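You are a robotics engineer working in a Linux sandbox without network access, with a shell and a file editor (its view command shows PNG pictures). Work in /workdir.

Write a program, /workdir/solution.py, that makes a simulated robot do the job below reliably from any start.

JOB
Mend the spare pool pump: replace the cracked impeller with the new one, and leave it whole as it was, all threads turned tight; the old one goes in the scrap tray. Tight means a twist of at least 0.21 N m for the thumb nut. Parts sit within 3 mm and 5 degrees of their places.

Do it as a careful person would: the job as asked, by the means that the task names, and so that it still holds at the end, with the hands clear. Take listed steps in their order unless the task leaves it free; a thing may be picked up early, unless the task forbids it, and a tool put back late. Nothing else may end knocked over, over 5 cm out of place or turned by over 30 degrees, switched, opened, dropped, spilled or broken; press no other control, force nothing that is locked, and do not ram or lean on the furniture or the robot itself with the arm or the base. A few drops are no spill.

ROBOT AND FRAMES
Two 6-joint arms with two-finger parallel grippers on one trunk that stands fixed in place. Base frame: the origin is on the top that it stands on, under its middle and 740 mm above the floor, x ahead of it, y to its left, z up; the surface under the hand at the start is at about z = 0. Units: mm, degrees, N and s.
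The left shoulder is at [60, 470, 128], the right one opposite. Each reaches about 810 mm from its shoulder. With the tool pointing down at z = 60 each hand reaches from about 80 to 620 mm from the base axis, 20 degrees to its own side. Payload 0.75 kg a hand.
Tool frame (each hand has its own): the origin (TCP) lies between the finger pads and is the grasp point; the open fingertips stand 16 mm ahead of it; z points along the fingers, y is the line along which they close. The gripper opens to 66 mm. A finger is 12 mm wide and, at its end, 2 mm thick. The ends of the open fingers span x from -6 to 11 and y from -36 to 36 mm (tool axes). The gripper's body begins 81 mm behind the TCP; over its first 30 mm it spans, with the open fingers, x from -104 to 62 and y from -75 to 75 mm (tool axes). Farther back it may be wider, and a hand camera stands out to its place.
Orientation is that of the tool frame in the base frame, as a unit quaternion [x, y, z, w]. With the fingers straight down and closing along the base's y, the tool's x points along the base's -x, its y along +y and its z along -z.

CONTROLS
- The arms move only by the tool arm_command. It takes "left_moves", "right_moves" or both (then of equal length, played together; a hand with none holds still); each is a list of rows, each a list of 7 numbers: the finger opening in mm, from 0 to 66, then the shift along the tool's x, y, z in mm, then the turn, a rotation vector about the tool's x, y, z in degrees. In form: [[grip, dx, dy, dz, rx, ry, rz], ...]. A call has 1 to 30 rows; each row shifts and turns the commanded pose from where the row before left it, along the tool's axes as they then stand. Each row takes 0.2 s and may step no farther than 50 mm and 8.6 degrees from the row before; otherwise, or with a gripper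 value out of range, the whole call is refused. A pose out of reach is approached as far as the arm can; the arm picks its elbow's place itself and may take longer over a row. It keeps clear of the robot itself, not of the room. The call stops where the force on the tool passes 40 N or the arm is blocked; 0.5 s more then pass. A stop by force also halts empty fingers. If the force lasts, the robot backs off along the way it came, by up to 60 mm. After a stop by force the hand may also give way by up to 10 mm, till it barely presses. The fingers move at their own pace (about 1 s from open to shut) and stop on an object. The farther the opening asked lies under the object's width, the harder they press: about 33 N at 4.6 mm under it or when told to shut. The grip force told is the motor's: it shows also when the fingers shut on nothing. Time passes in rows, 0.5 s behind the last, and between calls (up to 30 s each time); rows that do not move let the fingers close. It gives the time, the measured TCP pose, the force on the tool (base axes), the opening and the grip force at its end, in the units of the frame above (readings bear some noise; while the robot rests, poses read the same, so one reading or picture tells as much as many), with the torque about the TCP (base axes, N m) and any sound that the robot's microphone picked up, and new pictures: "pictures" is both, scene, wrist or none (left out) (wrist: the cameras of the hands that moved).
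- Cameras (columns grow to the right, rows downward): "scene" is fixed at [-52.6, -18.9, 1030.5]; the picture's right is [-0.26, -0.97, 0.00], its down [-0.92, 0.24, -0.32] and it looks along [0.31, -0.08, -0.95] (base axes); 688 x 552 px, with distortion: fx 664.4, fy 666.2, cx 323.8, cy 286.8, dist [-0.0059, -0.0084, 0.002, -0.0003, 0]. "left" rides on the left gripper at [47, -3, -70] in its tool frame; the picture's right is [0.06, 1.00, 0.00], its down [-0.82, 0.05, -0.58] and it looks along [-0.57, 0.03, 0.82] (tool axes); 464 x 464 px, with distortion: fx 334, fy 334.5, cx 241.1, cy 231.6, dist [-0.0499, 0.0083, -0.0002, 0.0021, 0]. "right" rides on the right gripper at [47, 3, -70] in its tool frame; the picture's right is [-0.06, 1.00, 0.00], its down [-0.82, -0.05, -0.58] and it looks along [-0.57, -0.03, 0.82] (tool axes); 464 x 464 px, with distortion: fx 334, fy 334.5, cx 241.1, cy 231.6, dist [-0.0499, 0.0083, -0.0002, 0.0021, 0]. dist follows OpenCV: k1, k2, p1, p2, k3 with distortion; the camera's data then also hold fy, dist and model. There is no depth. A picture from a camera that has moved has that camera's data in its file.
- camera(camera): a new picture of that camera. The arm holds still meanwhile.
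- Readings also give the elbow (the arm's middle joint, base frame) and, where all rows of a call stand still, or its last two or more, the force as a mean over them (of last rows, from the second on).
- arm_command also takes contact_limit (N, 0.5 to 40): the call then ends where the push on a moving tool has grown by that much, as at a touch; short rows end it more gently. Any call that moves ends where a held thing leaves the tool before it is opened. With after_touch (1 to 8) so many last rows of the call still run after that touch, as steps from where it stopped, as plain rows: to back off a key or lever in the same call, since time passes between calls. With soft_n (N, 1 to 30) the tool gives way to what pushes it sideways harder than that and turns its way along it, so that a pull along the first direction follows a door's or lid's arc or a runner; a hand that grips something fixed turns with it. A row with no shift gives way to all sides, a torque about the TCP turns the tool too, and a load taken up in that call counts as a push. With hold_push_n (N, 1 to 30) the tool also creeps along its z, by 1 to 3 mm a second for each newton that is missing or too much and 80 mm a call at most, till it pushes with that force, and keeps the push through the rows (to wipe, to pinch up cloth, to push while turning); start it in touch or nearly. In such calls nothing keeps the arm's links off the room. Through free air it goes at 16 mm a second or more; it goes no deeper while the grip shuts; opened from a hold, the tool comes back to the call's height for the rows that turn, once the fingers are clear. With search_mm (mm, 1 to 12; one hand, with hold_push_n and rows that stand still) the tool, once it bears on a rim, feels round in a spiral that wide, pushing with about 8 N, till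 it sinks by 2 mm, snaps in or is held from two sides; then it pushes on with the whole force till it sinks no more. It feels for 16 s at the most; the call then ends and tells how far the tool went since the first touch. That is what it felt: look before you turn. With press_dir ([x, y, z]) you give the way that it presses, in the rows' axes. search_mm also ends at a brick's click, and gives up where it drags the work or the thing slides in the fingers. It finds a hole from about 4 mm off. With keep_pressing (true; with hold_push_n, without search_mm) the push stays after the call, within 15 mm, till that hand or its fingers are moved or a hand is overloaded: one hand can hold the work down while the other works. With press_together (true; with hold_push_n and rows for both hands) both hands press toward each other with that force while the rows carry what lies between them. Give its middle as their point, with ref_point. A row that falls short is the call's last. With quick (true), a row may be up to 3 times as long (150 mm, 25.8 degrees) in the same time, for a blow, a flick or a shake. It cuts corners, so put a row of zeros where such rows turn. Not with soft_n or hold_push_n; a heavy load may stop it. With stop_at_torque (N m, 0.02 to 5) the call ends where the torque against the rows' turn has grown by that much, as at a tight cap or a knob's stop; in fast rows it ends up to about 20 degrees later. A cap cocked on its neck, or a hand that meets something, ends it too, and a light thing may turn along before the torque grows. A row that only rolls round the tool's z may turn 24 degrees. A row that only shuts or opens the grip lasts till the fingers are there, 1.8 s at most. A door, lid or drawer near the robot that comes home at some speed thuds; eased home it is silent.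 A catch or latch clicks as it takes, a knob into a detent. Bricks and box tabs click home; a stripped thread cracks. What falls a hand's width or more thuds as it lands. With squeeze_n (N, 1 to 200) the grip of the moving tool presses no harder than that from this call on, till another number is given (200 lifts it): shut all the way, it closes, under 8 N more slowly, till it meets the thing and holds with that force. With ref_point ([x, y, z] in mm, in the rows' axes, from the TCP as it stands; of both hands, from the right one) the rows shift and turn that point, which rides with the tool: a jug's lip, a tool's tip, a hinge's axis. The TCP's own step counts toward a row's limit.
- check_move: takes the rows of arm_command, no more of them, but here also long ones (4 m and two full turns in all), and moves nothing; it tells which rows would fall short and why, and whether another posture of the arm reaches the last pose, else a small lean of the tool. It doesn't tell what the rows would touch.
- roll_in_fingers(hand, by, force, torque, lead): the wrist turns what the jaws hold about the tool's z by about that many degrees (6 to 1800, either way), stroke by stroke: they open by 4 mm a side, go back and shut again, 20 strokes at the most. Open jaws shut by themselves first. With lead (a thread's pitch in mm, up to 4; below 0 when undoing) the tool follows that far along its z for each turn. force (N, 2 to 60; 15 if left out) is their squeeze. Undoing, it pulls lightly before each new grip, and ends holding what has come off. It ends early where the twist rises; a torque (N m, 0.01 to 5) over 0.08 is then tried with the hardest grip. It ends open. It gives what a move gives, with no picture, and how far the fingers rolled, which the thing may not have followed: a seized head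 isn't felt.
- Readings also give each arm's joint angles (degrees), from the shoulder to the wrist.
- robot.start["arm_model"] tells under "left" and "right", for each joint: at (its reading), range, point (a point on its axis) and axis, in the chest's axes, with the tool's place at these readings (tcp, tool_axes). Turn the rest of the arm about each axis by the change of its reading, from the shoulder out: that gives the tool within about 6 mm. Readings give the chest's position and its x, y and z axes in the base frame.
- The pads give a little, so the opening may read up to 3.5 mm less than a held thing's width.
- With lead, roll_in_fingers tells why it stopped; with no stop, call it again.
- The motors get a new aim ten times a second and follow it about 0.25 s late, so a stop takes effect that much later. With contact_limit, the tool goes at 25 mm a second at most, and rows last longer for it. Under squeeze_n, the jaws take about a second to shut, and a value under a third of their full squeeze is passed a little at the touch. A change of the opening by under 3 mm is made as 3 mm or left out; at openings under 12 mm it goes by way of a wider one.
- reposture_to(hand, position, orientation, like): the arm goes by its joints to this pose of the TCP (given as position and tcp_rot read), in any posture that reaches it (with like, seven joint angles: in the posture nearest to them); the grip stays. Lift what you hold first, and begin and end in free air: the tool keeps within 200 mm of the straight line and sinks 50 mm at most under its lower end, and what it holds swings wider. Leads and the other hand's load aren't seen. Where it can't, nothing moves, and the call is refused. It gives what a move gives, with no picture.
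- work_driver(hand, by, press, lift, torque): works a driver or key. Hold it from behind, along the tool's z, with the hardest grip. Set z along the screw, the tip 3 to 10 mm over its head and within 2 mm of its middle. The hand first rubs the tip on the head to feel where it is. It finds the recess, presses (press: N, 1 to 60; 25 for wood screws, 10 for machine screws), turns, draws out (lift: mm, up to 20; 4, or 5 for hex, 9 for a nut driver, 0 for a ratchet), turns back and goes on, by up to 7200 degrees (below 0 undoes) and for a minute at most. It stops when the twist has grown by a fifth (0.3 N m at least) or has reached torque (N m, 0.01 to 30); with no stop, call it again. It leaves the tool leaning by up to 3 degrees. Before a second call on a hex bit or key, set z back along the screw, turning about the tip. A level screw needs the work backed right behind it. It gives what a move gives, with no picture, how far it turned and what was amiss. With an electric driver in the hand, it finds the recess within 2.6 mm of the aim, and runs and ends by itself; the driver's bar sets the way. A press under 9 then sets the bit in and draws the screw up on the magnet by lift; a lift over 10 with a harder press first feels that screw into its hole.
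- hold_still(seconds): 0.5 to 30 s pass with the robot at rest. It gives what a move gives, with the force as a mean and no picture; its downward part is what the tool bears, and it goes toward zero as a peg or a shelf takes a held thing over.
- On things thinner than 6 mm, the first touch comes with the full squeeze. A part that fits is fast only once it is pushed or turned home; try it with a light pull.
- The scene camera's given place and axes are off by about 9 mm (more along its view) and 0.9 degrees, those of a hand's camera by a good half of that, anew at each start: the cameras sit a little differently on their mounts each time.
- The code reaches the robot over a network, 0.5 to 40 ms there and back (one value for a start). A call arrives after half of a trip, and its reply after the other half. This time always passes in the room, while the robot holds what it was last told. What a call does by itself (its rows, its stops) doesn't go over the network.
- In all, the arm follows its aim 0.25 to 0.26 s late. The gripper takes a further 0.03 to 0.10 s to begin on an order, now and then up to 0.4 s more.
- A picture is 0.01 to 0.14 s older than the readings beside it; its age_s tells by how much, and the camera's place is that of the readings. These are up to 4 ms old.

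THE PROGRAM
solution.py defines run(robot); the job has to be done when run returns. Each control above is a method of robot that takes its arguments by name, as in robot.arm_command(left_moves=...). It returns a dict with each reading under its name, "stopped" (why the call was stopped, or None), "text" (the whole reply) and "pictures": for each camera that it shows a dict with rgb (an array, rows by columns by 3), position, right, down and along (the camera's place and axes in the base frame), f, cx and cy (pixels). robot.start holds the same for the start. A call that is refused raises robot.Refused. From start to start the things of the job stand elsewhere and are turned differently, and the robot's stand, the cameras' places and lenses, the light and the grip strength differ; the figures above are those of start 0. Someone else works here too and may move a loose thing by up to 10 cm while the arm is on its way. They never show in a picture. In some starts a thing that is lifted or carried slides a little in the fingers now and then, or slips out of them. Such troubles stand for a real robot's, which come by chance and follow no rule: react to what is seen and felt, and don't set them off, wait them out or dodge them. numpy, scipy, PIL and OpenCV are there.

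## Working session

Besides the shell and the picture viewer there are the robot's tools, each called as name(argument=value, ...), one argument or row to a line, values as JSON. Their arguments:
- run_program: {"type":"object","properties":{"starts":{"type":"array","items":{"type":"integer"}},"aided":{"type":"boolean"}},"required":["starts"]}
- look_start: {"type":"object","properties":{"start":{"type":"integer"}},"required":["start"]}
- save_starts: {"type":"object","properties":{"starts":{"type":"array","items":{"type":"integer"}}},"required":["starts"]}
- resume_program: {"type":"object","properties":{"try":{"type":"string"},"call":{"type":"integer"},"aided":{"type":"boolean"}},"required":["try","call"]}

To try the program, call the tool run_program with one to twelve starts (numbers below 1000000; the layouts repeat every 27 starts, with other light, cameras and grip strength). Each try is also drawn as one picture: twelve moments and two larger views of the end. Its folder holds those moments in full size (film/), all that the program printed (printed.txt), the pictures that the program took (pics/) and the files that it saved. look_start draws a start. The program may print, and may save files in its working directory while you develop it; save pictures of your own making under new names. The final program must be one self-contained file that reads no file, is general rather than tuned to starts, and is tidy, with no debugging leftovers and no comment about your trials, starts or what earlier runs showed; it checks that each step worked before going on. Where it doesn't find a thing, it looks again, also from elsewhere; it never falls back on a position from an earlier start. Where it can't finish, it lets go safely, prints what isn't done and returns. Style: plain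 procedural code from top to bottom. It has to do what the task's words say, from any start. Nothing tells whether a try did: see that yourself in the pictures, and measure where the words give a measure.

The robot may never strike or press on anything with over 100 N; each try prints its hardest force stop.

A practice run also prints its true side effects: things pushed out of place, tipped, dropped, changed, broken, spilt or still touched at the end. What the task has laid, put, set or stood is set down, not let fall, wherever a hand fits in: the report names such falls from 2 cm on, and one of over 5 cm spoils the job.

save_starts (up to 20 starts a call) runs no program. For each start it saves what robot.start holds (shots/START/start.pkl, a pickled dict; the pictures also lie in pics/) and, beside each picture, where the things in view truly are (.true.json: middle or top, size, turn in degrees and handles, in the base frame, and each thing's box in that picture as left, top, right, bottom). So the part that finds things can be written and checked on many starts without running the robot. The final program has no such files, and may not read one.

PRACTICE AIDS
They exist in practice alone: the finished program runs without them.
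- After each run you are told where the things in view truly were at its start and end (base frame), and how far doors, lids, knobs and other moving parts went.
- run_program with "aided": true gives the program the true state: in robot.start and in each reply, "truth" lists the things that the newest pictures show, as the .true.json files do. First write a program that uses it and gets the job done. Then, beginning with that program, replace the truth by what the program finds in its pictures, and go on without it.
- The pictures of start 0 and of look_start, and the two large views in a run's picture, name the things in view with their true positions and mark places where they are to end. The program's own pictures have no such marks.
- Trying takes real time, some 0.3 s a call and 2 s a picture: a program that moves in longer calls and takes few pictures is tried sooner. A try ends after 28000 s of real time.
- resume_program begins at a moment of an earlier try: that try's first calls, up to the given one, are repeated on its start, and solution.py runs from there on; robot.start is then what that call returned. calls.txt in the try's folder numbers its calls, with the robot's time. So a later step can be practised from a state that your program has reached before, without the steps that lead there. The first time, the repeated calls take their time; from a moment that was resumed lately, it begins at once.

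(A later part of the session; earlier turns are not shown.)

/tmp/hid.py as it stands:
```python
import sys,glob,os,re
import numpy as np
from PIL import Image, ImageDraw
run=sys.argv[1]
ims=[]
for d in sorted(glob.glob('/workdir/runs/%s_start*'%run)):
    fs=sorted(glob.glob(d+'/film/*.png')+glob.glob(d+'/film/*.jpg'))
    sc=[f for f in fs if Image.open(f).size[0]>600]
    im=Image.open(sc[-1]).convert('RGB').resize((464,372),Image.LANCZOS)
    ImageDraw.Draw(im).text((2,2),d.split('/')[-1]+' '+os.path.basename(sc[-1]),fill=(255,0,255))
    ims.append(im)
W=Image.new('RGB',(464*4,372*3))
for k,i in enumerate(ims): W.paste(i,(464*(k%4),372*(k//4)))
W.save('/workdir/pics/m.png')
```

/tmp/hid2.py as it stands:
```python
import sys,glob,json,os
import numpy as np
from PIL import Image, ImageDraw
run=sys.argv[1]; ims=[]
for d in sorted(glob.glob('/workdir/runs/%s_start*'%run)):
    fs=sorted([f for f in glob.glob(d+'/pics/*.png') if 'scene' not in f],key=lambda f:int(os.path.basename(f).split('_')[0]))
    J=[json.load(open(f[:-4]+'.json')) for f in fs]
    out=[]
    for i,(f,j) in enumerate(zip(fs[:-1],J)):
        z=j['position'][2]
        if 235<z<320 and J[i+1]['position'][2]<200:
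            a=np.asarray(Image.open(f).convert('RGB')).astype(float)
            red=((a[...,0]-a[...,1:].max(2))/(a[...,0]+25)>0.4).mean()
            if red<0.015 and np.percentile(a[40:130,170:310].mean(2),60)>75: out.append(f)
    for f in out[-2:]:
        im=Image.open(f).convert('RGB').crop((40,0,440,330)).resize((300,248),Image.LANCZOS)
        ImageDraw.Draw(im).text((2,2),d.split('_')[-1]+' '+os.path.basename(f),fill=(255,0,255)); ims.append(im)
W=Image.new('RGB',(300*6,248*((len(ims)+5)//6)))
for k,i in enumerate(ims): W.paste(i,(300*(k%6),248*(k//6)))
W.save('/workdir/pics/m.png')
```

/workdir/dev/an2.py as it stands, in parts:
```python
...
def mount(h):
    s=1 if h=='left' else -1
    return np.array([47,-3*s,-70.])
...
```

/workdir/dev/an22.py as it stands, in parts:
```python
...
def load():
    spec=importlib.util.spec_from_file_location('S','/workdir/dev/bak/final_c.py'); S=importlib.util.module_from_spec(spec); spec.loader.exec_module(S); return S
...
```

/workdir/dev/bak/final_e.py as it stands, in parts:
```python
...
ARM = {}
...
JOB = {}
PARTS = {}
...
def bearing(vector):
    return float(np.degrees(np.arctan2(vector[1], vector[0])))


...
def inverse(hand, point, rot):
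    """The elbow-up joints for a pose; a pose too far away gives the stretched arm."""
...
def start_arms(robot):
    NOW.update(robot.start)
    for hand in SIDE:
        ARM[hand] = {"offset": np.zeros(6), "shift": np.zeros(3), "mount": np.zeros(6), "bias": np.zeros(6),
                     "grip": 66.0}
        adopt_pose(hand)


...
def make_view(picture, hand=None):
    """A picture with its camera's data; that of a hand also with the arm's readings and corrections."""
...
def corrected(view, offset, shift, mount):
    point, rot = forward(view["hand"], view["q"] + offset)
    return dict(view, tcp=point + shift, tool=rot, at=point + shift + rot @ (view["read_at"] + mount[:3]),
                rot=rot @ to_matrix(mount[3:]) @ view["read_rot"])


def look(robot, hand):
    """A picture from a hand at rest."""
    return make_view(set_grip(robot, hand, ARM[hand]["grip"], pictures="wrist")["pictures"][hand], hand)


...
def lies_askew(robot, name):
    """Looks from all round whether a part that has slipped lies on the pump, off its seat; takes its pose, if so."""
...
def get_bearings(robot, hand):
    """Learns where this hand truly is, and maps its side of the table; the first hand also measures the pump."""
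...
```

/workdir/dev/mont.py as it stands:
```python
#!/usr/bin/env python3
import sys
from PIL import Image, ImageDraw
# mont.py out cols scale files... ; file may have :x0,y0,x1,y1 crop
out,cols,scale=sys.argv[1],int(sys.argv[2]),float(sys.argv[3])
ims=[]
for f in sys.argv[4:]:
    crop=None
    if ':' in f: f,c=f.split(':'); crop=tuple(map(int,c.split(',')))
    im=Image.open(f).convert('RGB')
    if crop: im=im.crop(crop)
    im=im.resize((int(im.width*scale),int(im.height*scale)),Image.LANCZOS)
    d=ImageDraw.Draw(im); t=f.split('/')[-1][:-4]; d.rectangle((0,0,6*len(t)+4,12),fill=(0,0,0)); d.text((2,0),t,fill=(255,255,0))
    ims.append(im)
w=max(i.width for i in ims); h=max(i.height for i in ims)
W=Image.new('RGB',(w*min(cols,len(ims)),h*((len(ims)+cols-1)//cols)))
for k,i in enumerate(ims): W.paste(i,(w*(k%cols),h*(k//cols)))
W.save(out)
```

run_program(
  starts=[114,142857,120,121,122,123,124,125,126,127,128,129],
)

```text
start 114: the program ran to its end; ended at 1599 s after 923 calls; force stops 0; side effects: none; picture: runs/078_start114/film.png
truly, at the start (base frame, mm): new impeller middle [111.0, -115.0, 16.0], turned 162.0 degrees; pump housing middle [264.0, 35.0, 181.0], turned -90.0 degrees; thumb nut middle [232.0, 81.0, 202.0], turned -90.0 degrees; thumb nut middle [323.0, 81.0, 202.0], turned -90.0 degrees; thumb nut middle [232.0, -10.0, 202.0], turned -90.0 degrees; thumb nut middle [323.0, -10.0, 202.0], turned -90.0 degrees; spare scrap top [257.0, -315.0, 4.0], turned -90.0 degrees; leaflet middle [492.0, -287.0, 133.0], turned -82.0 degrees; scrap tray middle [257.0, -315.0, 15.0], turned -90.0 degrees
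truly, at the end (base frame, mm): pump diffuser middle [277.0, 36.0, 161.0], turned -90.0 degrees; pump housing middle [263.0, 36.0, 181.0], turned -90.0 degrees; thumb nut middle [232.0, 81.0, 202.0], turned -49.0 degrees; thumb nut middle [323.0, 81.0, 202.0], turned 5.0 degrees; thumb nut middle [232.0, -10.0, 202.0], turned 24.0 degrees; thumb nut middle [323.0, -10.0, 202.0], turned 106.0 degrees; cracked impeller middle [252.0, -308.0, 20.0], turned -6.0 degrees; spare scrap top [257.0, -315.0, 4.0], turned -90.0 degrees; scrap tray middle [257.0, -315.0, 15.0], turned -90.0 degrees; leaflet middle [492.0, -287.0, 133.0], turned -82.0 degrees
The first nut is tight, at about 0.52 N m.
The third nut is tight, at about 0.42 N m.
The second nut is tight, at about 0.41 N m.
The fourth nut is tight, at about 0.41 N m.
The pump is mended.

start 142857: the program ran to its end; ended at 1361 s after 857 calls; force stops 0; side effects: none; picture: runs/078_start142857/film.png
truly, at the start (base frame, mm): new impeller middle [168.0, -18.0, 16.0], turned -116.0 degrees; pump diffuser middle [277.0, 106.0, 161.0], turned -90.0 degrees; pump housing middle [264.0, 106.0, 181.0], turned -90.0 degrees; thumb nut middle [232.0, 152.0, 202.0], turned -90.0 degrees; thumb nut middle [323.0, 152.0, 202.0], turned -90.0 degrees; thumb nut middle [232.0, 61.0, 202.0], turned -90.0 degrees; thumb nut middle [323.0, 61.0, 202.0], turned -90.0 degrees; cracked impeller middle [277.0, 106.0, 158.0], turned -90.0 degrees; spare scrap top [257.0, -244.0, 4.0], turned -90.0 degrees; scrap tray middle [257.0, -244.0, 15.0], turned -90.0 degrees; leaflet middle [478.0, -194.0, 133.0], turned -95.0 degrees
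truly, at the end (base frame, mm): pump diffuser middle [277.0, 106.0, 161.0], turned -90.0 degrees; pump housing middle [263.0, 106.0, 181.0], turned -90.0 degrees; thumb nut middle [232.0, 152.0, 202.0], turned 34.0 degrees; thumb nut middle [323.0, 152.0, 202.0], turned -28.0 degrees; thumb nut middle [232.0, 61.0, 202.0], turned 18.0 degrees; thumb nut middle [323.0, 61.0, 202.0], turned 10.0 degrees; cracked impeller middle [257.0, -247.0, 20.0], turned -151.0 degrees; spare scrap top [257.0, -244.0, 4.0], turned -90.0 degrees; scrap tray middle [257.0, -244.0, 15.0], turned -90.0 degrees; leaflet middle [478.0, -194.0, 133.0], turned -95.0 degrees
The first nut is tight, at about 0.40 N m.
The third nut is tight, at about 0.40 N m.
The second nut is tight, at about 0.46 N m.
The fourth nut is tight, at about 0.41 N m.
The pump is mended.

start 120: the program ran to its end; ended at 1819 s after 1031 calls; force stops 0; side effects: none; picture: runs/078_start120/film.png
truly, at the start (base frame, mm): new impeller middle [213.0, -21.0, 16.0], turned 158.0 degrees; pump diffuser middle [383.0, 71.0, 161.0], turned -90.0 degrees; pump housing middle [370.0, 71.0, 181.0], turned -90.0 degrees; thumb nut middle [338.0, 116.0, 202.0], turned -90.0 degrees; thumb nut middle [429.0, 116.0, 202.0], turned -90.0 degrees; thumb nut middle [338.0, 25.0, 202.0], turned -90.0 degrees; thumb nut middle [429.0, 25.0, 202.0], turned -90.0 degrees; spare scrap top [363.0, -279.0, 4.0], turned -90.0 degrees; scrap tray middle [363.0, -279.0, 15.0], turned -90.0 degrees; leaflet middle [583.0, -225.0, 133.0], turned -88.0 degrees
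truly, at the end (base frame, mm): pump diffuser middle [383.0, 71.0, 161.0], turned -90.0 degrees; pump housing middle [370.0, 72.0, 181.0], turned -90.0 degrees; thumb nut middle [338.0, 116.0, 202.0], turned -50.0 degrees; thumb nut middle [429.0, 116.0, 202.0], turned 6.0 degrees; thumb nut middle [338.0, 25.0, 202.0], turned 43.0 degrees; thumb nut middle [429.0, 25.0, 202.0], turned -1.0 degrees; cracked impeller middle [359.0, -278.0, 20.0], turned -145.0 degrees; spare scrap top [363.0, -279.0, 4.0], turned -90.0 degrees; scrap tray middle [363.0, -279.0, 15.0], turned -90.0 degrees; leaflet middle [583.0, -225.0, 133.0], turned -88.0 degrees
The first nut is tight, at about 0.41 N m.
The third nut is tight, at about 0.38 N m.
The second nut is tight, at about 0.45 N m.
The fourth nut is tight, at about 0.39 N m.
The pump is mended.

start 121: the program ran to its end; ended at 1692 s after 1040 calls; force stops 0; side effects: none; picture: runs/078_start121/film.png
truly, at the start (base frame, mm): new impeller middle [266.0, -64.0, 16.0], turned -144.0 degrees; pump diffuser middle [348.0, 106.0, 161.0], turned -90.0 degrees; pump housing middle [334.0, 106.0, 181.0], turned -90.0 degrees; thumb nut middle [303.0, 152.0, 202.0], turned -90.0 degrees; thumb nut middle [394.0, 152.0, 202.0], turned -90.0 degrees; thumb nut middle [303.0, 61.0, 202.0], turned -90.0 degrees; thumb nut middle [394.0, 61.0, 202.0], turned -90.0 degrees; spare scrap top [328.0, -244.0, 4.0], turned -90.0 degrees; scrap tray middle [328.0, -244.0, 15.0], turned -90.0 degrees
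truly, at the end (base frame, mm): pump diffuser middle [347.0, 106.0, 161.0], turned -90.0 degrees; pump housing middle [334.0, 107.0, 181.0], turned -90.0 degrees; thumb nut middle [303.0, 152.0, 202.0], turned -11.0 degrees; thumb nut middle [394.0, 152.0, 202.0], turned -83.0 degrees; thumb nut middle [303.0, 61.0, 202.0], turned 19.0 degrees; thumb nut middle [394.0, 61.0, 202.0], turned 28.0 degrees; cracked impeller middle [328.0, -245.0, 20.0], turned -18.0 degrees; spare scrap top [328.0, -244.0, 4.0], turned -90.0 degrees; scrap tray middle [328.0, -244.0, 15.0], turned -90.0 degrees
The first nut is tight, at about 0.42 N m.
The third nut is tight, at about 0.41 N m.
The second nut is tight, at about 0.47 N m.
Mishap: the fourth nut doesn't go in.
The fourth nut is tight, at about 0.43 N m.
The pump is mended.

start 122: the program ran to its end; ended at 1370 s after 859 calls; force stops 0; side effects: none; picture: runs/078_start122/film.png
truly, at the start (base frame, mm): new impeller middle [134.0, -35.0, 16.0], turned 39.0 degrees; pump diffuser middle [277.0, 106.0, 161.0], turned -90.0 degrees; pump housing middle [264.0, 106.0, 181.0], turned -90.0 degrees; thumb nut middle [232.0, 152.0, 202.0], turned -90.0 degrees; thumb nut middle [323.0, 152.0, 202.0], turned -90.0 degrees; thumb nut middle [232.0, 61.0, 202.0], turned -90.0 degrees; thumb nut middle [323.0, 61.0, 202.0], turned -90.0 degrees; cracked impeller middle [277.0, 106.0, 158.0], turned -90.0 degrees; spare scrap top [257.0, -244.0, 4.0], turned -90.0 degrees; scrap tray middle [257.0, -244.0, 15.0], turned -90.0 degrees; leaflet middle [474.0, -154.0, 133.0], turned -102.0 degrees
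truly, at the end (base frame, mm): pump diffuser middle [277.0, 107.0, 161.0], turned -90.0 degrees; pump housing middle [263.0, 106.0, 181.0], turned -90.0 degrees; thumb nut middle [232.0, 152.0, 202.0], turned 38.0 degrees; thumb nut middle [323.0, 152.0, 202.0], turned 9.0 degrees; thumb nut middle [232.0, 61.0, 202.0], turned 18.0 degrees; thumb nut middle [323.0, 61.0, 202.0], turned 9.0 degrees; cracked impeller middle [257.0, -244.0, 20.0], turned 28.0 degrees; spare scrap top [257.0, -244.0, 4.0], turned -90.0 degrees; scrap tray middle [257.0, -244.0, 15.0], turned -90.0 degrees; leaflet middle [474.0, -154.0, 133.0], turned -102.0 degrees
The first nut is tight, at about 0.45 N m.
The third nut is tight, at about 0.43 N m.
The second nut is tight, at about 0.41 N m.
The fourth nut is tight, at about 0.43 N m.
The pump is mended.

start 123: the program ran to its end; ended at 1862 s after 1019 calls; force stops 0; side effects: none; picture: runs/078_start123/film.png
truly, at the start (base frame, mm): new impeller middle [196.0, -232.0, 16.0], turned 142.0 degrees; pump housing middle [334.0, -35.0, 181.0], turned -90.0 degrees; thumb nut middle [303.0, 10.0, 202.0], turned -90.0 degrees; thumb nut middle [394.0, 10.0, 202.0], turned -90.0 degrees; thumb nut middle [303.0, -81.0, 202.0], turned -90.0 degrees; thumb nut middle [394.0, -81.0, 202.0], turned -90.0 degrees; spare scrap top [328.0, -385.0, 4.0], turned -90.0 degrees; scrap tray middle [328.0, -385.0, 15.0], turned -90.0 degrees; leaflet middle [578.0, -341.0, 133.0], turned -98.0 degrees
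truly, at the end (base frame, mm): pump housing middle [334.0, -35.0, 181.0], turned -90.0 degrees; thumb nut middle [303.0, 10.0, 202.0], turned -14.0 degrees; thumb nut middle [394.0, 10.0, 202.0], turned -63.0 degrees; thumb nut middle [303.0, -81.0, 202.0], turned 16.0 degrees; thumb nut middle [394.0, -81.0, 202.0], turned -7.0 degrees; cracked impeller middle [328.0, -387.0, 20.0], turned -129.0 degrees; spare scrap top [328.0, -385.0, 4.0], turned -90.0 degrees; scrap tray middle [328.0, -385.0, 15.0], turned -90.0 degrees; leaflet middle [578.0, -341.0, 133.0], turned -98.0 degrees
Mishap: the right hand was stopped on its way (stopped in row 7 (right hand): the held thing left the tool; the commanded pose is now the measured one).
The first nut is tight, at about 0.42 N m.
The third nut is tight, at about 0.41 N m.
The second nut is tight, at about 0.46 N m.
The fourth nut is tight, at about 0.46 N m.
The pump is mended.

start 124: the program ran to its end; ended at 1836 s after 1055 calls; force stops 0; side effects: none; picture: runs/078_start124/film.png
truly, at the start (base frame, mm): new impeller middle [193.0, -25.0, 16.0], turned 27.0 degrees; pump diffuser middle [348.0, -35.0, 161.0], turned -90.0 degrees; pump housing middle [334.0, -35.0, 181.0], turned -90.0 degrees; thumb nut middle [303.0, 10.0, 202.0], turned -90.0 degrees; thumb nut middle [394.0, 10.0, 202.0], turned -90.0 degrees; thumb nut middle [303.0, -81.0, 202.0], turned -90.0 degrees; thumb nut middle [394.0, -81.0, 202.0], turned -90.0 degrees; cracked impeller middle [348.0, -35.0, 158.0], turned -90.0 degrees; spare scrap top [328.0, -385.0, 4.0], turned -90.0 degrees; scrap tray middle [328.0, -385.0, 15.0], turned -90.0 degrees; leaflet middle [588.0, -332.0, 133.0], turned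 -97.0 degrees
truly, at the end (base frame, mm): new impeller middle [348.0, -35.0, 158.0], turned 29.0 degrees; pump diffuser middle [348.0, -35.0, 161.0], turned -90.0 degrees; pump housing middle [334.0, -36.0, 181.0], turned -90.0 degrees; thumb nut middle [303.0, 10.0, 202.0], turned 6.0 degrees; thumb nut middle [394.0, 10.0, 202.0], turned -58.0 degrees; thumb nut middle [303.0, -81.0, 202.0], turned 29.0 degrees; thumb nut middle [394.0, -81.0, 202.0], turned 21.0 degrees; cracked impeller middle [326.0, -381.0, 20.0], turned -140.0 degrees; spare scrap top [328.0, -385.0, 4.0], turned -90.0 degrees; scrap tray middle [328.0, -385.0, 15.0], turned -90.0 degrees; leaflet middle [588.0, -332.0, 133.0], turned -97.0 degrees
Mishap: the new impeller isn't where it was.
The first nut is tight, at about 0.49 N m.
The third nut is tight, at about 0.45 N m.
The second nut is tight, at about 0.41 N m.
The fourth nut is tight, at about 0.38 N m.
The pump is mended.

start 125: the program ran to its end; ended at 1548 s after 891 calls; force stops 0; side effects: none; picture: runs/078_start125/film.png
truly, at the start (base frame, mm): new impeller middle [186.0, -24.0, 16.0], turned 127.0 degrees; pump diffuser middle [348.0, 106.0, 161.0], turned -90.0 degrees; pump housing middle [334.0, 106.0, 181.0], turned -90.0 degrees; thumb nut middle [303.0, 152.0, 202.0], turned -90.0 degrees; thumb nut middle [394.0, 152.0, 202.0], turned -90.0 degrees; thumb nut middle [303.0, 61.0, 202.0], turned -90.0 degrees; thumb nut middle [394.0, 61.0, 202.0], turned -90.0 degrees; cracked impeller middle [348.0, 106.0, 158.0], turned -90.0 degrees; spare scrap top [328.0, -244.0, 4.0], turned -90.0 degrees; scrap tray middle [328.0, -244.0, 15.0], turned -90.0 degrees
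truly, at the end (base frame, mm): new impeller middle [348.0, 106.0, 158.0], turned 150.0 degrees; pump diffuser middle [348.0, 106.0, 161.0], turned -91.0 degrees; pump housing middle [334.0, 106.0, 181.0], turned -90.0 degrees; thumb nut middle [303.0, 152.0, 202.0], turned -13.0 degrees; thumb nut middle [394.0, 152.0, 202.0], turned -13.0 degrees; thumb nut middle [303.0, 61.0, 202.0], turned 8.0 degrees; thumb nut middle [394.0, 61.0, 202.0], turned -1.0 degrees; cracked impeller middle [330.0, -244.0, 20.0], turned -71.0 degrees; spare scrap top [328.0, -244.0, 4.0], turned -90.0 degrees; scrap tray middle [328.0, -244.0, 15.0], turned -90.0 degrees; leaflet middle [582.0, -205.0, 133.0], turned -92.0 degrees
Mishap: the old impeller isn't where it was.
The first nut is tight, at about 0.50 N m.
The third nut is tight, at about 0.41 N m.
The second nut is tight, at about 0.45 N m.
The fourth nut is tight, at about 0.40 N m.
The pump is mended.

start 126: the program ran to its end; ended at 1616 s after 975 calls; force stops 0; side effects: none; picture: runs/078_start126/film.png
truly, at the start (base frame, mm): new impeller middle [252.0, -17.0, 16.0], turned -40.0 degrees; pump diffuser middle [348.0, 106.0, 161.0], turned -90.0 degrees; pump housing middle [334.0, 106.0, 181.0], turned -90.0 degrees; thumb nut middle [303.0, 152.0, 202.0], turned -90.0 degrees; thumb nut middle [394.0, 152.0, 202.0], turned -90.0 degrees; thumb nut middle [303.0, 61.0, 202.0], turned -90.0 degrees; thumb nut middle [394.0, 61.0, 202.0], turned -90.0 degrees; spare scrap top [328.0, -244.0, 4.0], turned -90.0 degrees; scrap tray middle [328.0, -244.0, 15.0], turned -90.0 degrees
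truly, at the end (base frame, mm): pump diffuser middle [347.0, 106.0, 161.0], turned -90.0 degrees; pump housing middle [334.0, 107.0, 181.0], turned -90.0 degrees; thumb nut middle [303.0, 152.0, 202.0], turned 21.0 degrees; thumb nut middle [394.0, 152.0, 202.0], turned -46.0 degrees; thumb nut middle [303.0, 61.0, 202.0], turned 6.0 degrees; thumb nut middle [394.0, 61.0, 202.0], turned 6.0 degrees; cracked impeller middle [324.0, -245.0, 20.0], turned 176.0 degrees; spare scrap top [328.0, -244.0, 4.0], turned -90.0 degrees; scrap tray middle [328.0, -244.0, 15.0], turned -90.0 degrees
Mishap: the new impeller isn't where it was.
The first nut is tight, at about 0.45 N m.
The third nut is tight, at about 0.46 N m.
The second nut is tight, at about 0.50 N m.
The fourth nut is tight, at about 0.41 N m.
The pump is mended.

start 127: the program ran to its end; ended at 1622 s after 909 calls; force stops 0; side effects: none; picture: runs/078_start127/film.png
truly, at the start (base frame, mm): new impeller middle [261.0, -7.0, 16.0], turned 4.0 degrees; pump diffuser middle [348.0, 106.0, 161.0], turned -90.0 degrees; pump housing middle [334.0, 106.0, 181.0], turned -90.0 degrees; thumb nut middle [303.0, 152.0, 202.0], turned -90.0 degrees; thumb nut middle [394.0, 152.0, 202.0], turned -90.0 degrees; thumb nut middle [303.0, 61.0, 202.0], turned -90.0 degrees; thumb nut middle [394.0, 61.0, 202.0], turned -90.0 degrees; cracked impeller middle [348.0, 106.0, 158.0], turned -90.0 degrees; spare scrap top [328.0, -244.0, 4.0], turned -90.0 degrees; scrap tray middle [328.0, -244.0, 15.0], turned -90.0 degrees; leaflet middle [556.0, -206.0, 133.0], turned -102.0 degrees
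truly, at the end (base frame, mm): new impeller middle [348.0, 106.0, 158.0], turned 30.0 degrees; pump diffuser middle [347.0, 107.0, 161.0], turned -91.0 degrees; pump housing middle [334.0, 107.0, 181.0], turned -90.0 degrees; thumb nut middle [303.0, 152.0, 202.0], turned 26.0 degrees; thumb nut middle [394.0, 152.0, 202.0], turned 2.0 degrees; thumb nut middle [303.0, 61.0, 202.0], turned 24.0 degrees; thumb nut middle [394.0, 61.0, 202.0], turned 22.0 degrees; cracked impeller middle [325.0, -246.0, 20.0], turned -155.0 degrees; spare scrap top [328.0, -244.0, 4.0], turned -90.0 degrees; scrap tray middle [328.0, -244.0, 15.0], turned -90.0 degrees; leaflet middle [556.0, -206.0, 133.0], turned -102.0 degrees
Mishap: the housing isn't where it was.
The first nut is tight, at about 0.44 N m.
The third nut is tight, at about 0.45 N m.
The second nut is tight, at about 0.41 N m.
The fourth nut is tight, at about 0.39 N m.
The pump is mended.

start 128: the program ran to its end; ended at 1867 s after 1068 calls; force stops 0; side effects: none; picture: runs/078_start128/film.png
truly, at the start (base frame, mm): new impeller middle [234.0, -92.0, 16.0], turned -32.0 degrees; pump housing middle [334.0, 35.0, 181.0], turned -90.0 degrees; thumb nut middle [303.0, 81.0, 202.0], turned -90.0 degrees; thumb nut middle [394.0, 81.0, 202.0], turned -90.0 degrees; thumb nut middle [303.0, -10.0, 202.0], turned -90.0 degrees; thumb nut middle [394.0, -10.0, 202.0], turned -90.0 degrees; spare scrap top [328.0, -315.0, 4.0], turned -90.0 degrees; scrap tray middle [328.0, -315.0, 15.0], turned -90.0 degrees
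truly, at the end (base frame, mm): pump diffuser middle [348.0, 36.0, 161.0], turned -90.0 degrees; pump housing middle [334.0, 36.0, 181.0], turned -90.0 degrees; thumb nut middle [303.0, 81.0, 202.0], turned -121.0 degrees; thumb nut middle [394.0, 81.0, 202.0], turned -20.0 degrees; thumb nut middle [303.0, -10.0, 202.0], turned -39.0 degrees; thumb nut middle [394.0, -10.0, 202.0], turned -78.0 degrees; cracked impeller middle [328.0, -317.0, 20.0], turned 170.0 degrees; spare scrap top [328.0, -315.0, 4.0], turned -90.0 degrees; scrap tray middle [328.0, -315.0, 15.0], turned -90.0 degrees; leaflet middle [600.0, -273.0, 133.0], turned -92.0 degrees
Mishap: the left hand was stopped on its way (stopped in row 6 (left hand): the held thing left the tool; the commanded pose is now the measured one).
Mishap: the left hand was stopped on its way (stopped in row 5 (left hand): the held thing left the tool; the commanded pose is now the measured one).
Mishap: the first nut isn't where it was.
The first nut is tight, at about 0.48 N m.
The third nut is tight, at about 0.45 N m.
The second nut is tight, at about 0.43 N m.
The fourth nut is tight, at about 0.44 N m.
The pump is mended.

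start 129: the program ran to its end; ended at 1578 s after 908 calls; force stops 0; side effects: none; picture: runs/078_start129/film.png
truly, at the start (base frame, mm): new impeller middle [187.0, -127.0, 16.0], turned -74.0 degrees; pump housing middle [264.0, 35.0, 181.0], turned -90.0 degrees; thumb nut middle [232.0, 81.0, 202.0], turned -90.0 degrees; thumb nut middle [323.0, 81.0, 202.0], turned -90.0 degrees; thumb nut middle [232.0, -10.0, 202.0], turned -90.0 degrees; thumb nut middle [323.0, -10.0, 202.0], turned -90.0 degrees; spare scrap top [257.0, -315.0, 4.0], turned -90.0 degrees; leaflet middle [496.0, -283.0, 133.0], turned -86.0 degrees; scrap tray middle [257.0, -315.0, 15.0], turned -90.0 degrees
truly, at the end (base frame, mm): pump diffuser middle [277.0, 36.0, 161.0], turned -90.0 degrees; pump housing middle [264.0, 36.0, 181.0], turned -90.0 degrees; thumb nut middle [232.0, 81.0, 202.0], turned 27.0 degrees; thumb nut middle [323.0, 81.0, 202.0], turned -13.0 degrees; thumb nut middle [232.0, -10.0, 202.0], turned 0.0 degrees; thumb nut middle [323.0, -10.0, 202.0], turned 10.0 degrees; cracked impeller middle [258.0, -316.0, 20.0], turned 30.0 degrees; spare scrap top [257.0, -315.0, 4.0], turned -90.0 degrees; leaflet middle [496.0, -283.0, 133.0], turned -86.0 degrees; scrap tray middle [257.0, -315.0, 15.0], turned -90.0 degrees
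The first nut is tight, at about 0.42 N m.
The third nut is tight, at about 0.47 N m.
The second nut is tight, at about 0.53 N m.
The fourth nut is tight, at about 0.45 N m.
The pump is mended.
```

```bash
cd /workdir; python3 /tmp/hid.py 078 && cp pics/m.png pics/m_end.png; python3 /tmp/hid2.py 078 && cp pics/m.png pics/m_hid.png; cd runs; for s in 123 128; do echo $s; python3 - $s <<'E'
import glob,json,os,sys
import numpy as np
fs=sorted([f for f in glob.glob('078_start%s/pics/*.json'%sys.argv[1]) if 'scene' not in f],key=lambda f:int(os.path.basename(f).split('_')[0]))
print(' ; '.join('%s %s'%(os.path.basename(f)[:-5],np.round(json.load(open(f))['position']).astype(int)) for i,f in enumerate(fs) if int(os.path.basename(f).split('_')[0])>80 and max(json.load(open(g))['position'][2] for g in fs[i:i+2])>385))
E
done
```

```text
123
426_right [ 335 -199  126] ; 428_right [ 268 -425  402] ; 460_right [ 284 -396  135] ; 464_right [ 268 -425  405] ; 542_right [139 -67 137] ; 547_right [ 385 -106  483] ; 549_right [ 393 -193  442] ; 551_right [ 241 -192  418] ; 553_right [193 -47 444] ; 557_left [370  54 467] ; 559_left [390 138 418] ; 561_left [251 127 409] ; 563_left [176  12 421] ; 567_left [156  79 405]
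128
452_left [134  41 128] ; 456_right [ 269 -366  404] ; 490_right [ 288 -335  130] ; 493_right [ 269 -365  404] ; 552_left [279 339 128] ; 557_left [268 379 406] ; 569_left [261 277 127] ; 576_left [254 358 400] ; 677_left [323 256 122] ; 680_left [317 298 401]
```

View /workdir/pics/m_end.png

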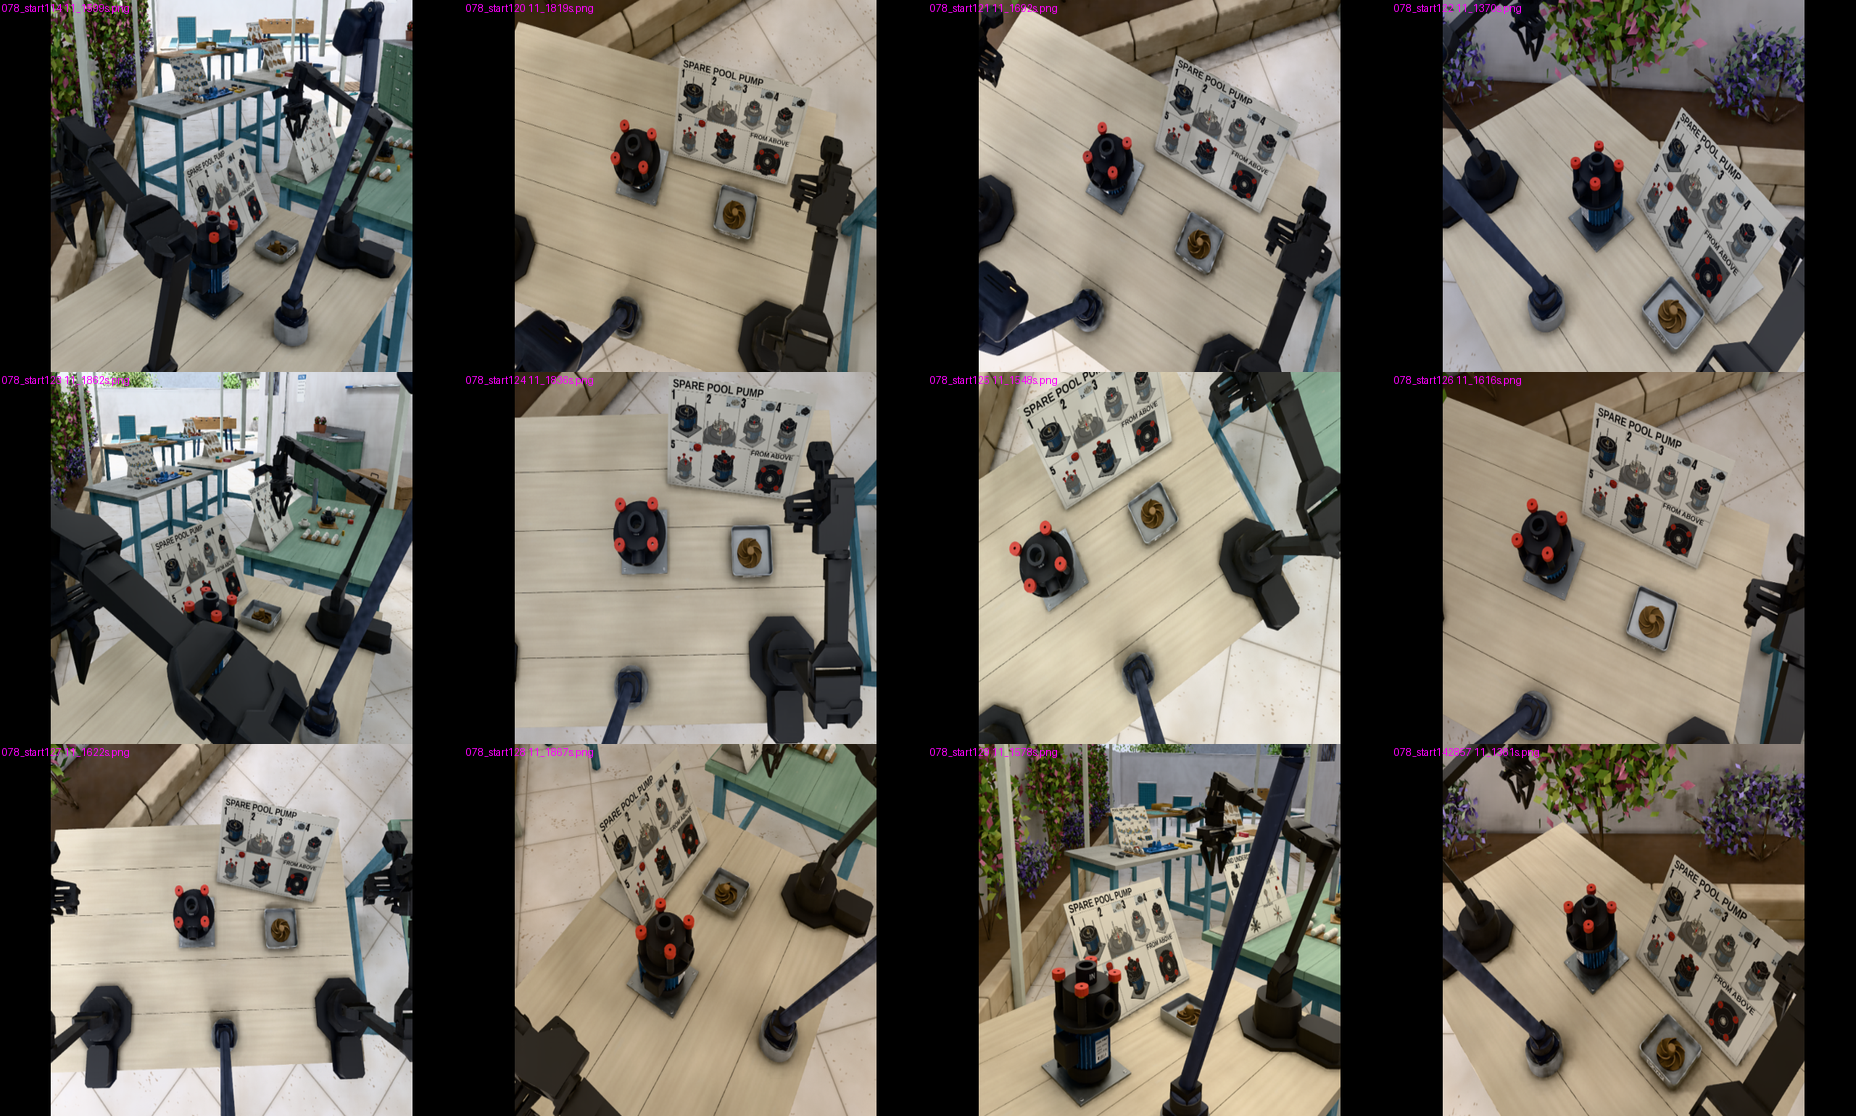

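View /workdir/pics/m_hid.png

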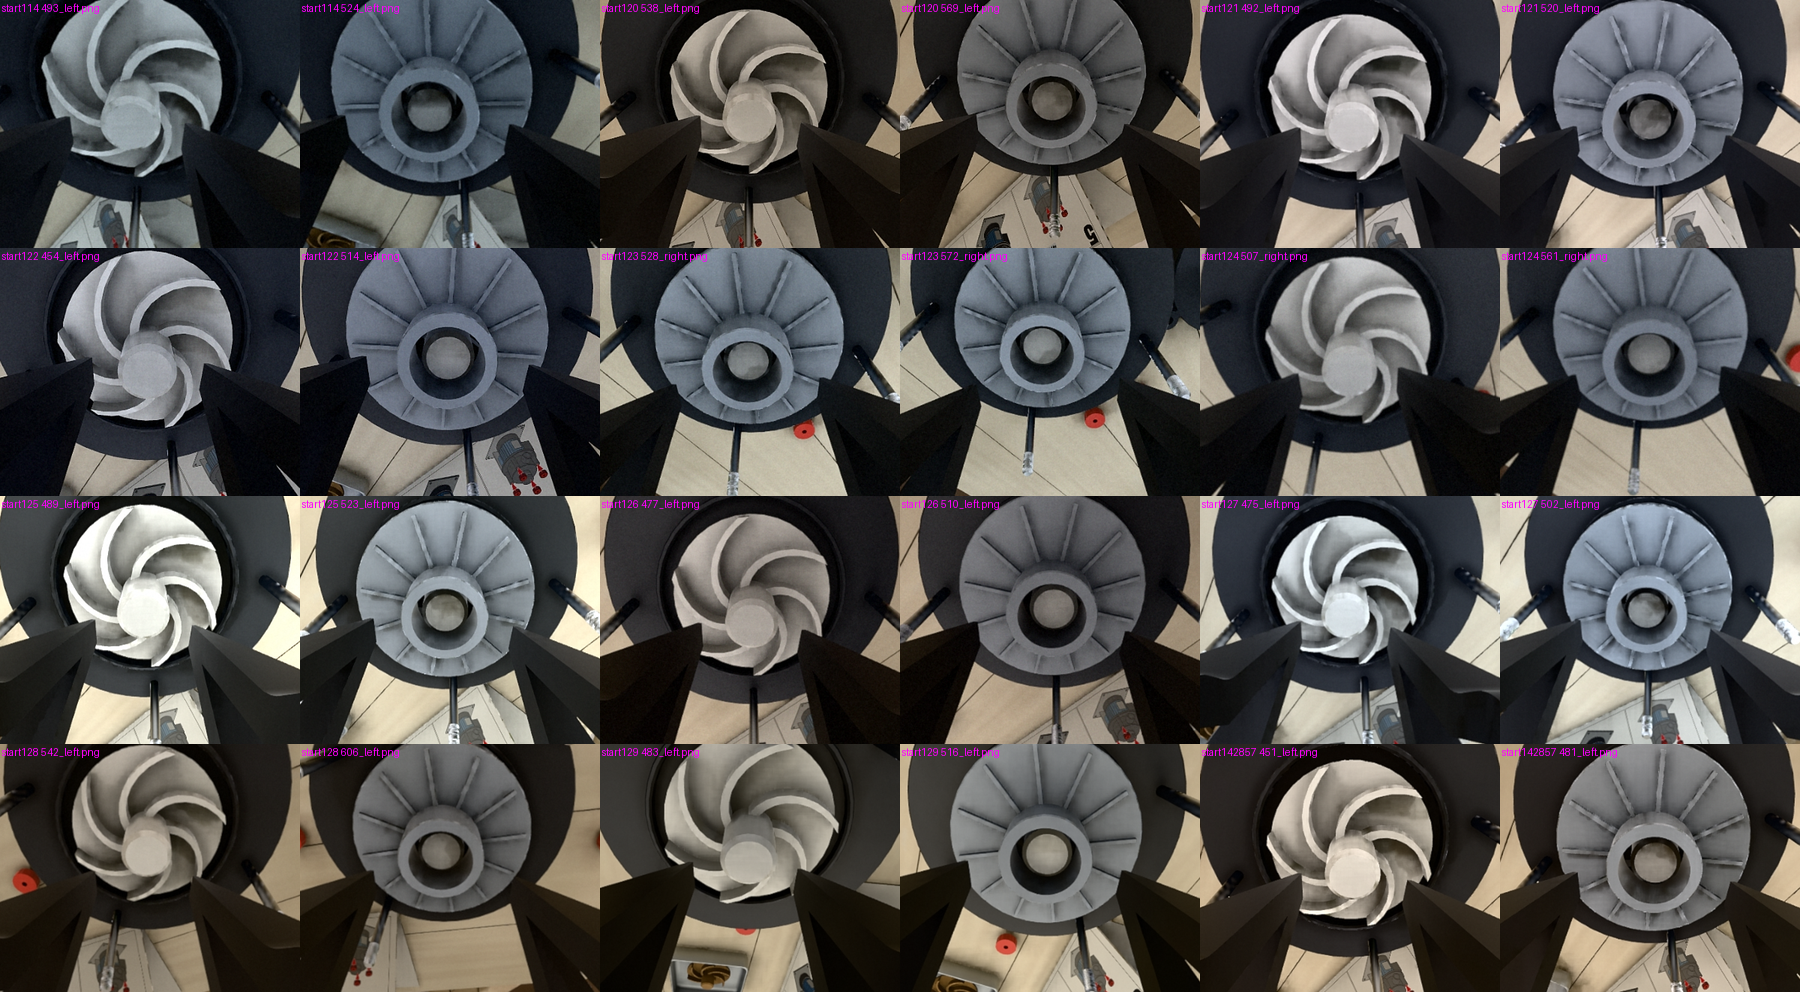

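```bash
cd /workdir/runs; A=078_start123/pics; B=078_start128/pics; python3 /workdir/dev/mont.py /workdir/pics/m.png 6 0.6 $A/542_right.png $A/567_left.png $B/552_left.png $B/557_left.png $B/569_left.png $B/576_left.png
cat > /workdir/dev/an28.py <<'E'
# lies_askew of the final file on the pictures of the slip in 074_start114
import sys,json,pickle,importlib.util,glob,os
import numpy as np
from PIL import Image
sys.dont_write_bytecode=True
spec=importlib.util.spec_from_file_location('S','/workdir/dev/bak/final_e.py'); S=importlib.util.module_from_spec(spec); spec.loader.exec_module(S)
d='/workdir/runs/074_start114'; st=pickle.load(open('/workdir/shots/114/start.pkl','rb'))
class R: start=st
S.start_arms(R); mount={}
for h in S.SIDE:
    v=S.make_view(st['pictures'][h],h); mount[h]=(v['read_at'],v['read_rot'])
num=lambda f:int(os.path.basename(f).split('_')[0])
fs=sorted([f for f in glob.glob(d+'/pics/*.png') if num(f)],key=num)
def view_of(f):
    h='left' if 'left' in os.path.basename(f) else 'right'
    j=json.load(open(f[:-4]+'.json')); j['rgb']=np.asarray(Image.open(f).convert('RGB')); v=S.make_view(j)
    tool=v['rot']@mount[h][1].T; p=v['at']-tool@mount[h][0]
    v.update(hand=h,q=S.inverse(h,p,tool),opening=66.0,read_at=mount[h][0],read_rot=mount[h][1])
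    a=S.ARM[h]; return S.corrected(v,a['offset'],a['shift'],a['mount'])
it=iter(fs); S.look=lambda r,h:view_of(next(it)); S.swing=S.travel=S.go_home=lambda *a,**k:None
S.survey=lambda r,h:[S.look(r,h) for _ in range(4)]
for h in S.SIDE: S.get_bearings(None,h)
P=S.PARTS['diffuser']
for k in range(3):
    it=iter([f for f in fs if 360<=num(f)<=377]); P['rot']=P['seat'][1]
    print(S.lies_askew(None,'diffuser'),np.round(P['at'],1),'turn from seat %.1f'%(S.bearing(P['rot'][:,0])-S.JOB['yaw']),'tilt %.1f'%np.degrees(np.arccos(P['rot'][2,2])))
E
cat > /workdir/solution.py <<'E'
def run(robot):
    robot.hold_still(seconds=1)
E
grep -n "^31[0-9] \|^30[5-9] " /workdir/runs/074_start114/calls.txt | tr '\n' ';'
```

```text
305:305 660.8 s arm_command;306:306 662.9 s arm_command;307:307 663.6 s arm_command;308:308 665.5 s arm_command;309:309 666.2 s arm_command;310:310 667.3 s arm_command;311:311 673.6 s arm_command;312:312 674.3 s arm_command;313:313 677.5 s arm_command;314:314 678.2 s arm_command;315:315 681.3 s arm_command;316:316 682.1 s arm_command;317:317 685.2 s arm_command;318:318 686.0 s arm_command;319:319 689.5 s arm_command;
```

save_starts(
  starts=[114],
)

```text
shots/114: start.pkl, pics/000_scene.true.json, pics/000_right.true.json, pics/000_left.true.json
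```

resume_program(
  try="074_start114",
  call=318,
)

```text
start 114: the program ran to its end; ended at 688 s after 1 calls; force stops 0; side effects: none; picture: runs/080_start114/film.png
truly, at the start (base frame, mm): new impeller middle [111.0, -115.0, 16.0], turned 162.0 degrees; pump housing middle [264.0, 35.0, 181.0], turned -90.0 degrees; thumb nut middle [232.0, 81.0, 202.0], turned -90.0 degrees; thumb nut middle [323.0, 81.0, 202.0], turned -90.0 degrees; thumb nut middle [232.0, -10.0, 202.0], turned -90.0 degrees; thumb nut middle [323.0, -10.0, 202.0], turned -90.0 degrees; spare scrap top [257.0, -315.0, 4.0], turned -90.0 degrees; leaflet middle [492.0, -287.0, 133.0], turned -82.0 degrees; scrap tray middle [257.0, -315.0, 15.0], turned -90.0 degrees
truly, at the end (base frame, mm): new impeller middle [111.0, -115.0, 16.0], turned 162.0 degrees; pump diffuser middle [288.0, 49.0, 172.0], turned -86.0 degrees; pump housing middle [199.0, 228.0, 43.0], turned -59.0 degrees; thumb nut middle [417.0, 162.0, 10.0], turned -68.0 degrees; thumb nut middle [141.0, -204.0, 10.0], turned -102.0 degrees; thumb nut middle [199.0, -153.0, 10.0], turned 21.0 degrees; cracked impeller middle [277.0, 35.0, 158.0], turned -90.0 degrees; spare scrap top [257.0, -315.0, 4.0], turned -90.0 degrees; scrap tray middle [257.0, -315.0, 15.0], turned -90.0 degrees; leaflet middle [492.0, -287.0, 133.0], turned -82.0 degrees
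```

```bash
cd /workdir; cp dev/bak/final_e.py solution.py; cd dev; OMP_NUM_THREADS=2 python3 an28.py
```

```text
True [288.1  50.1 147.8] turn from seat 2.1 tilt 15.0
True [288.4  50.1 147.7] turn from seat 1.8 tilt 14.3
True [288.1  50.  147.9] turn from seat 2.2 tilt 14.6
```

View /workdir/pics/m.png

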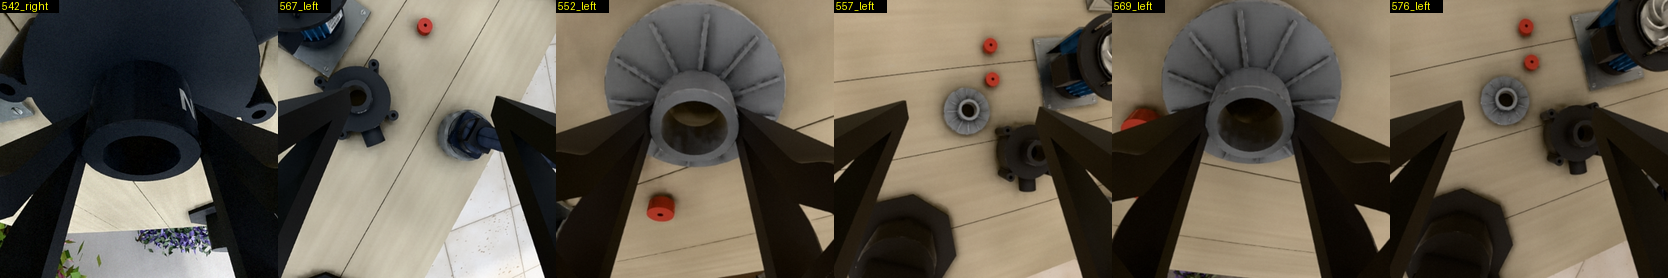

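```bash
cd /workdir; cmp solution.py dev/bak/final_e.py && echo same
```

```text
same
```

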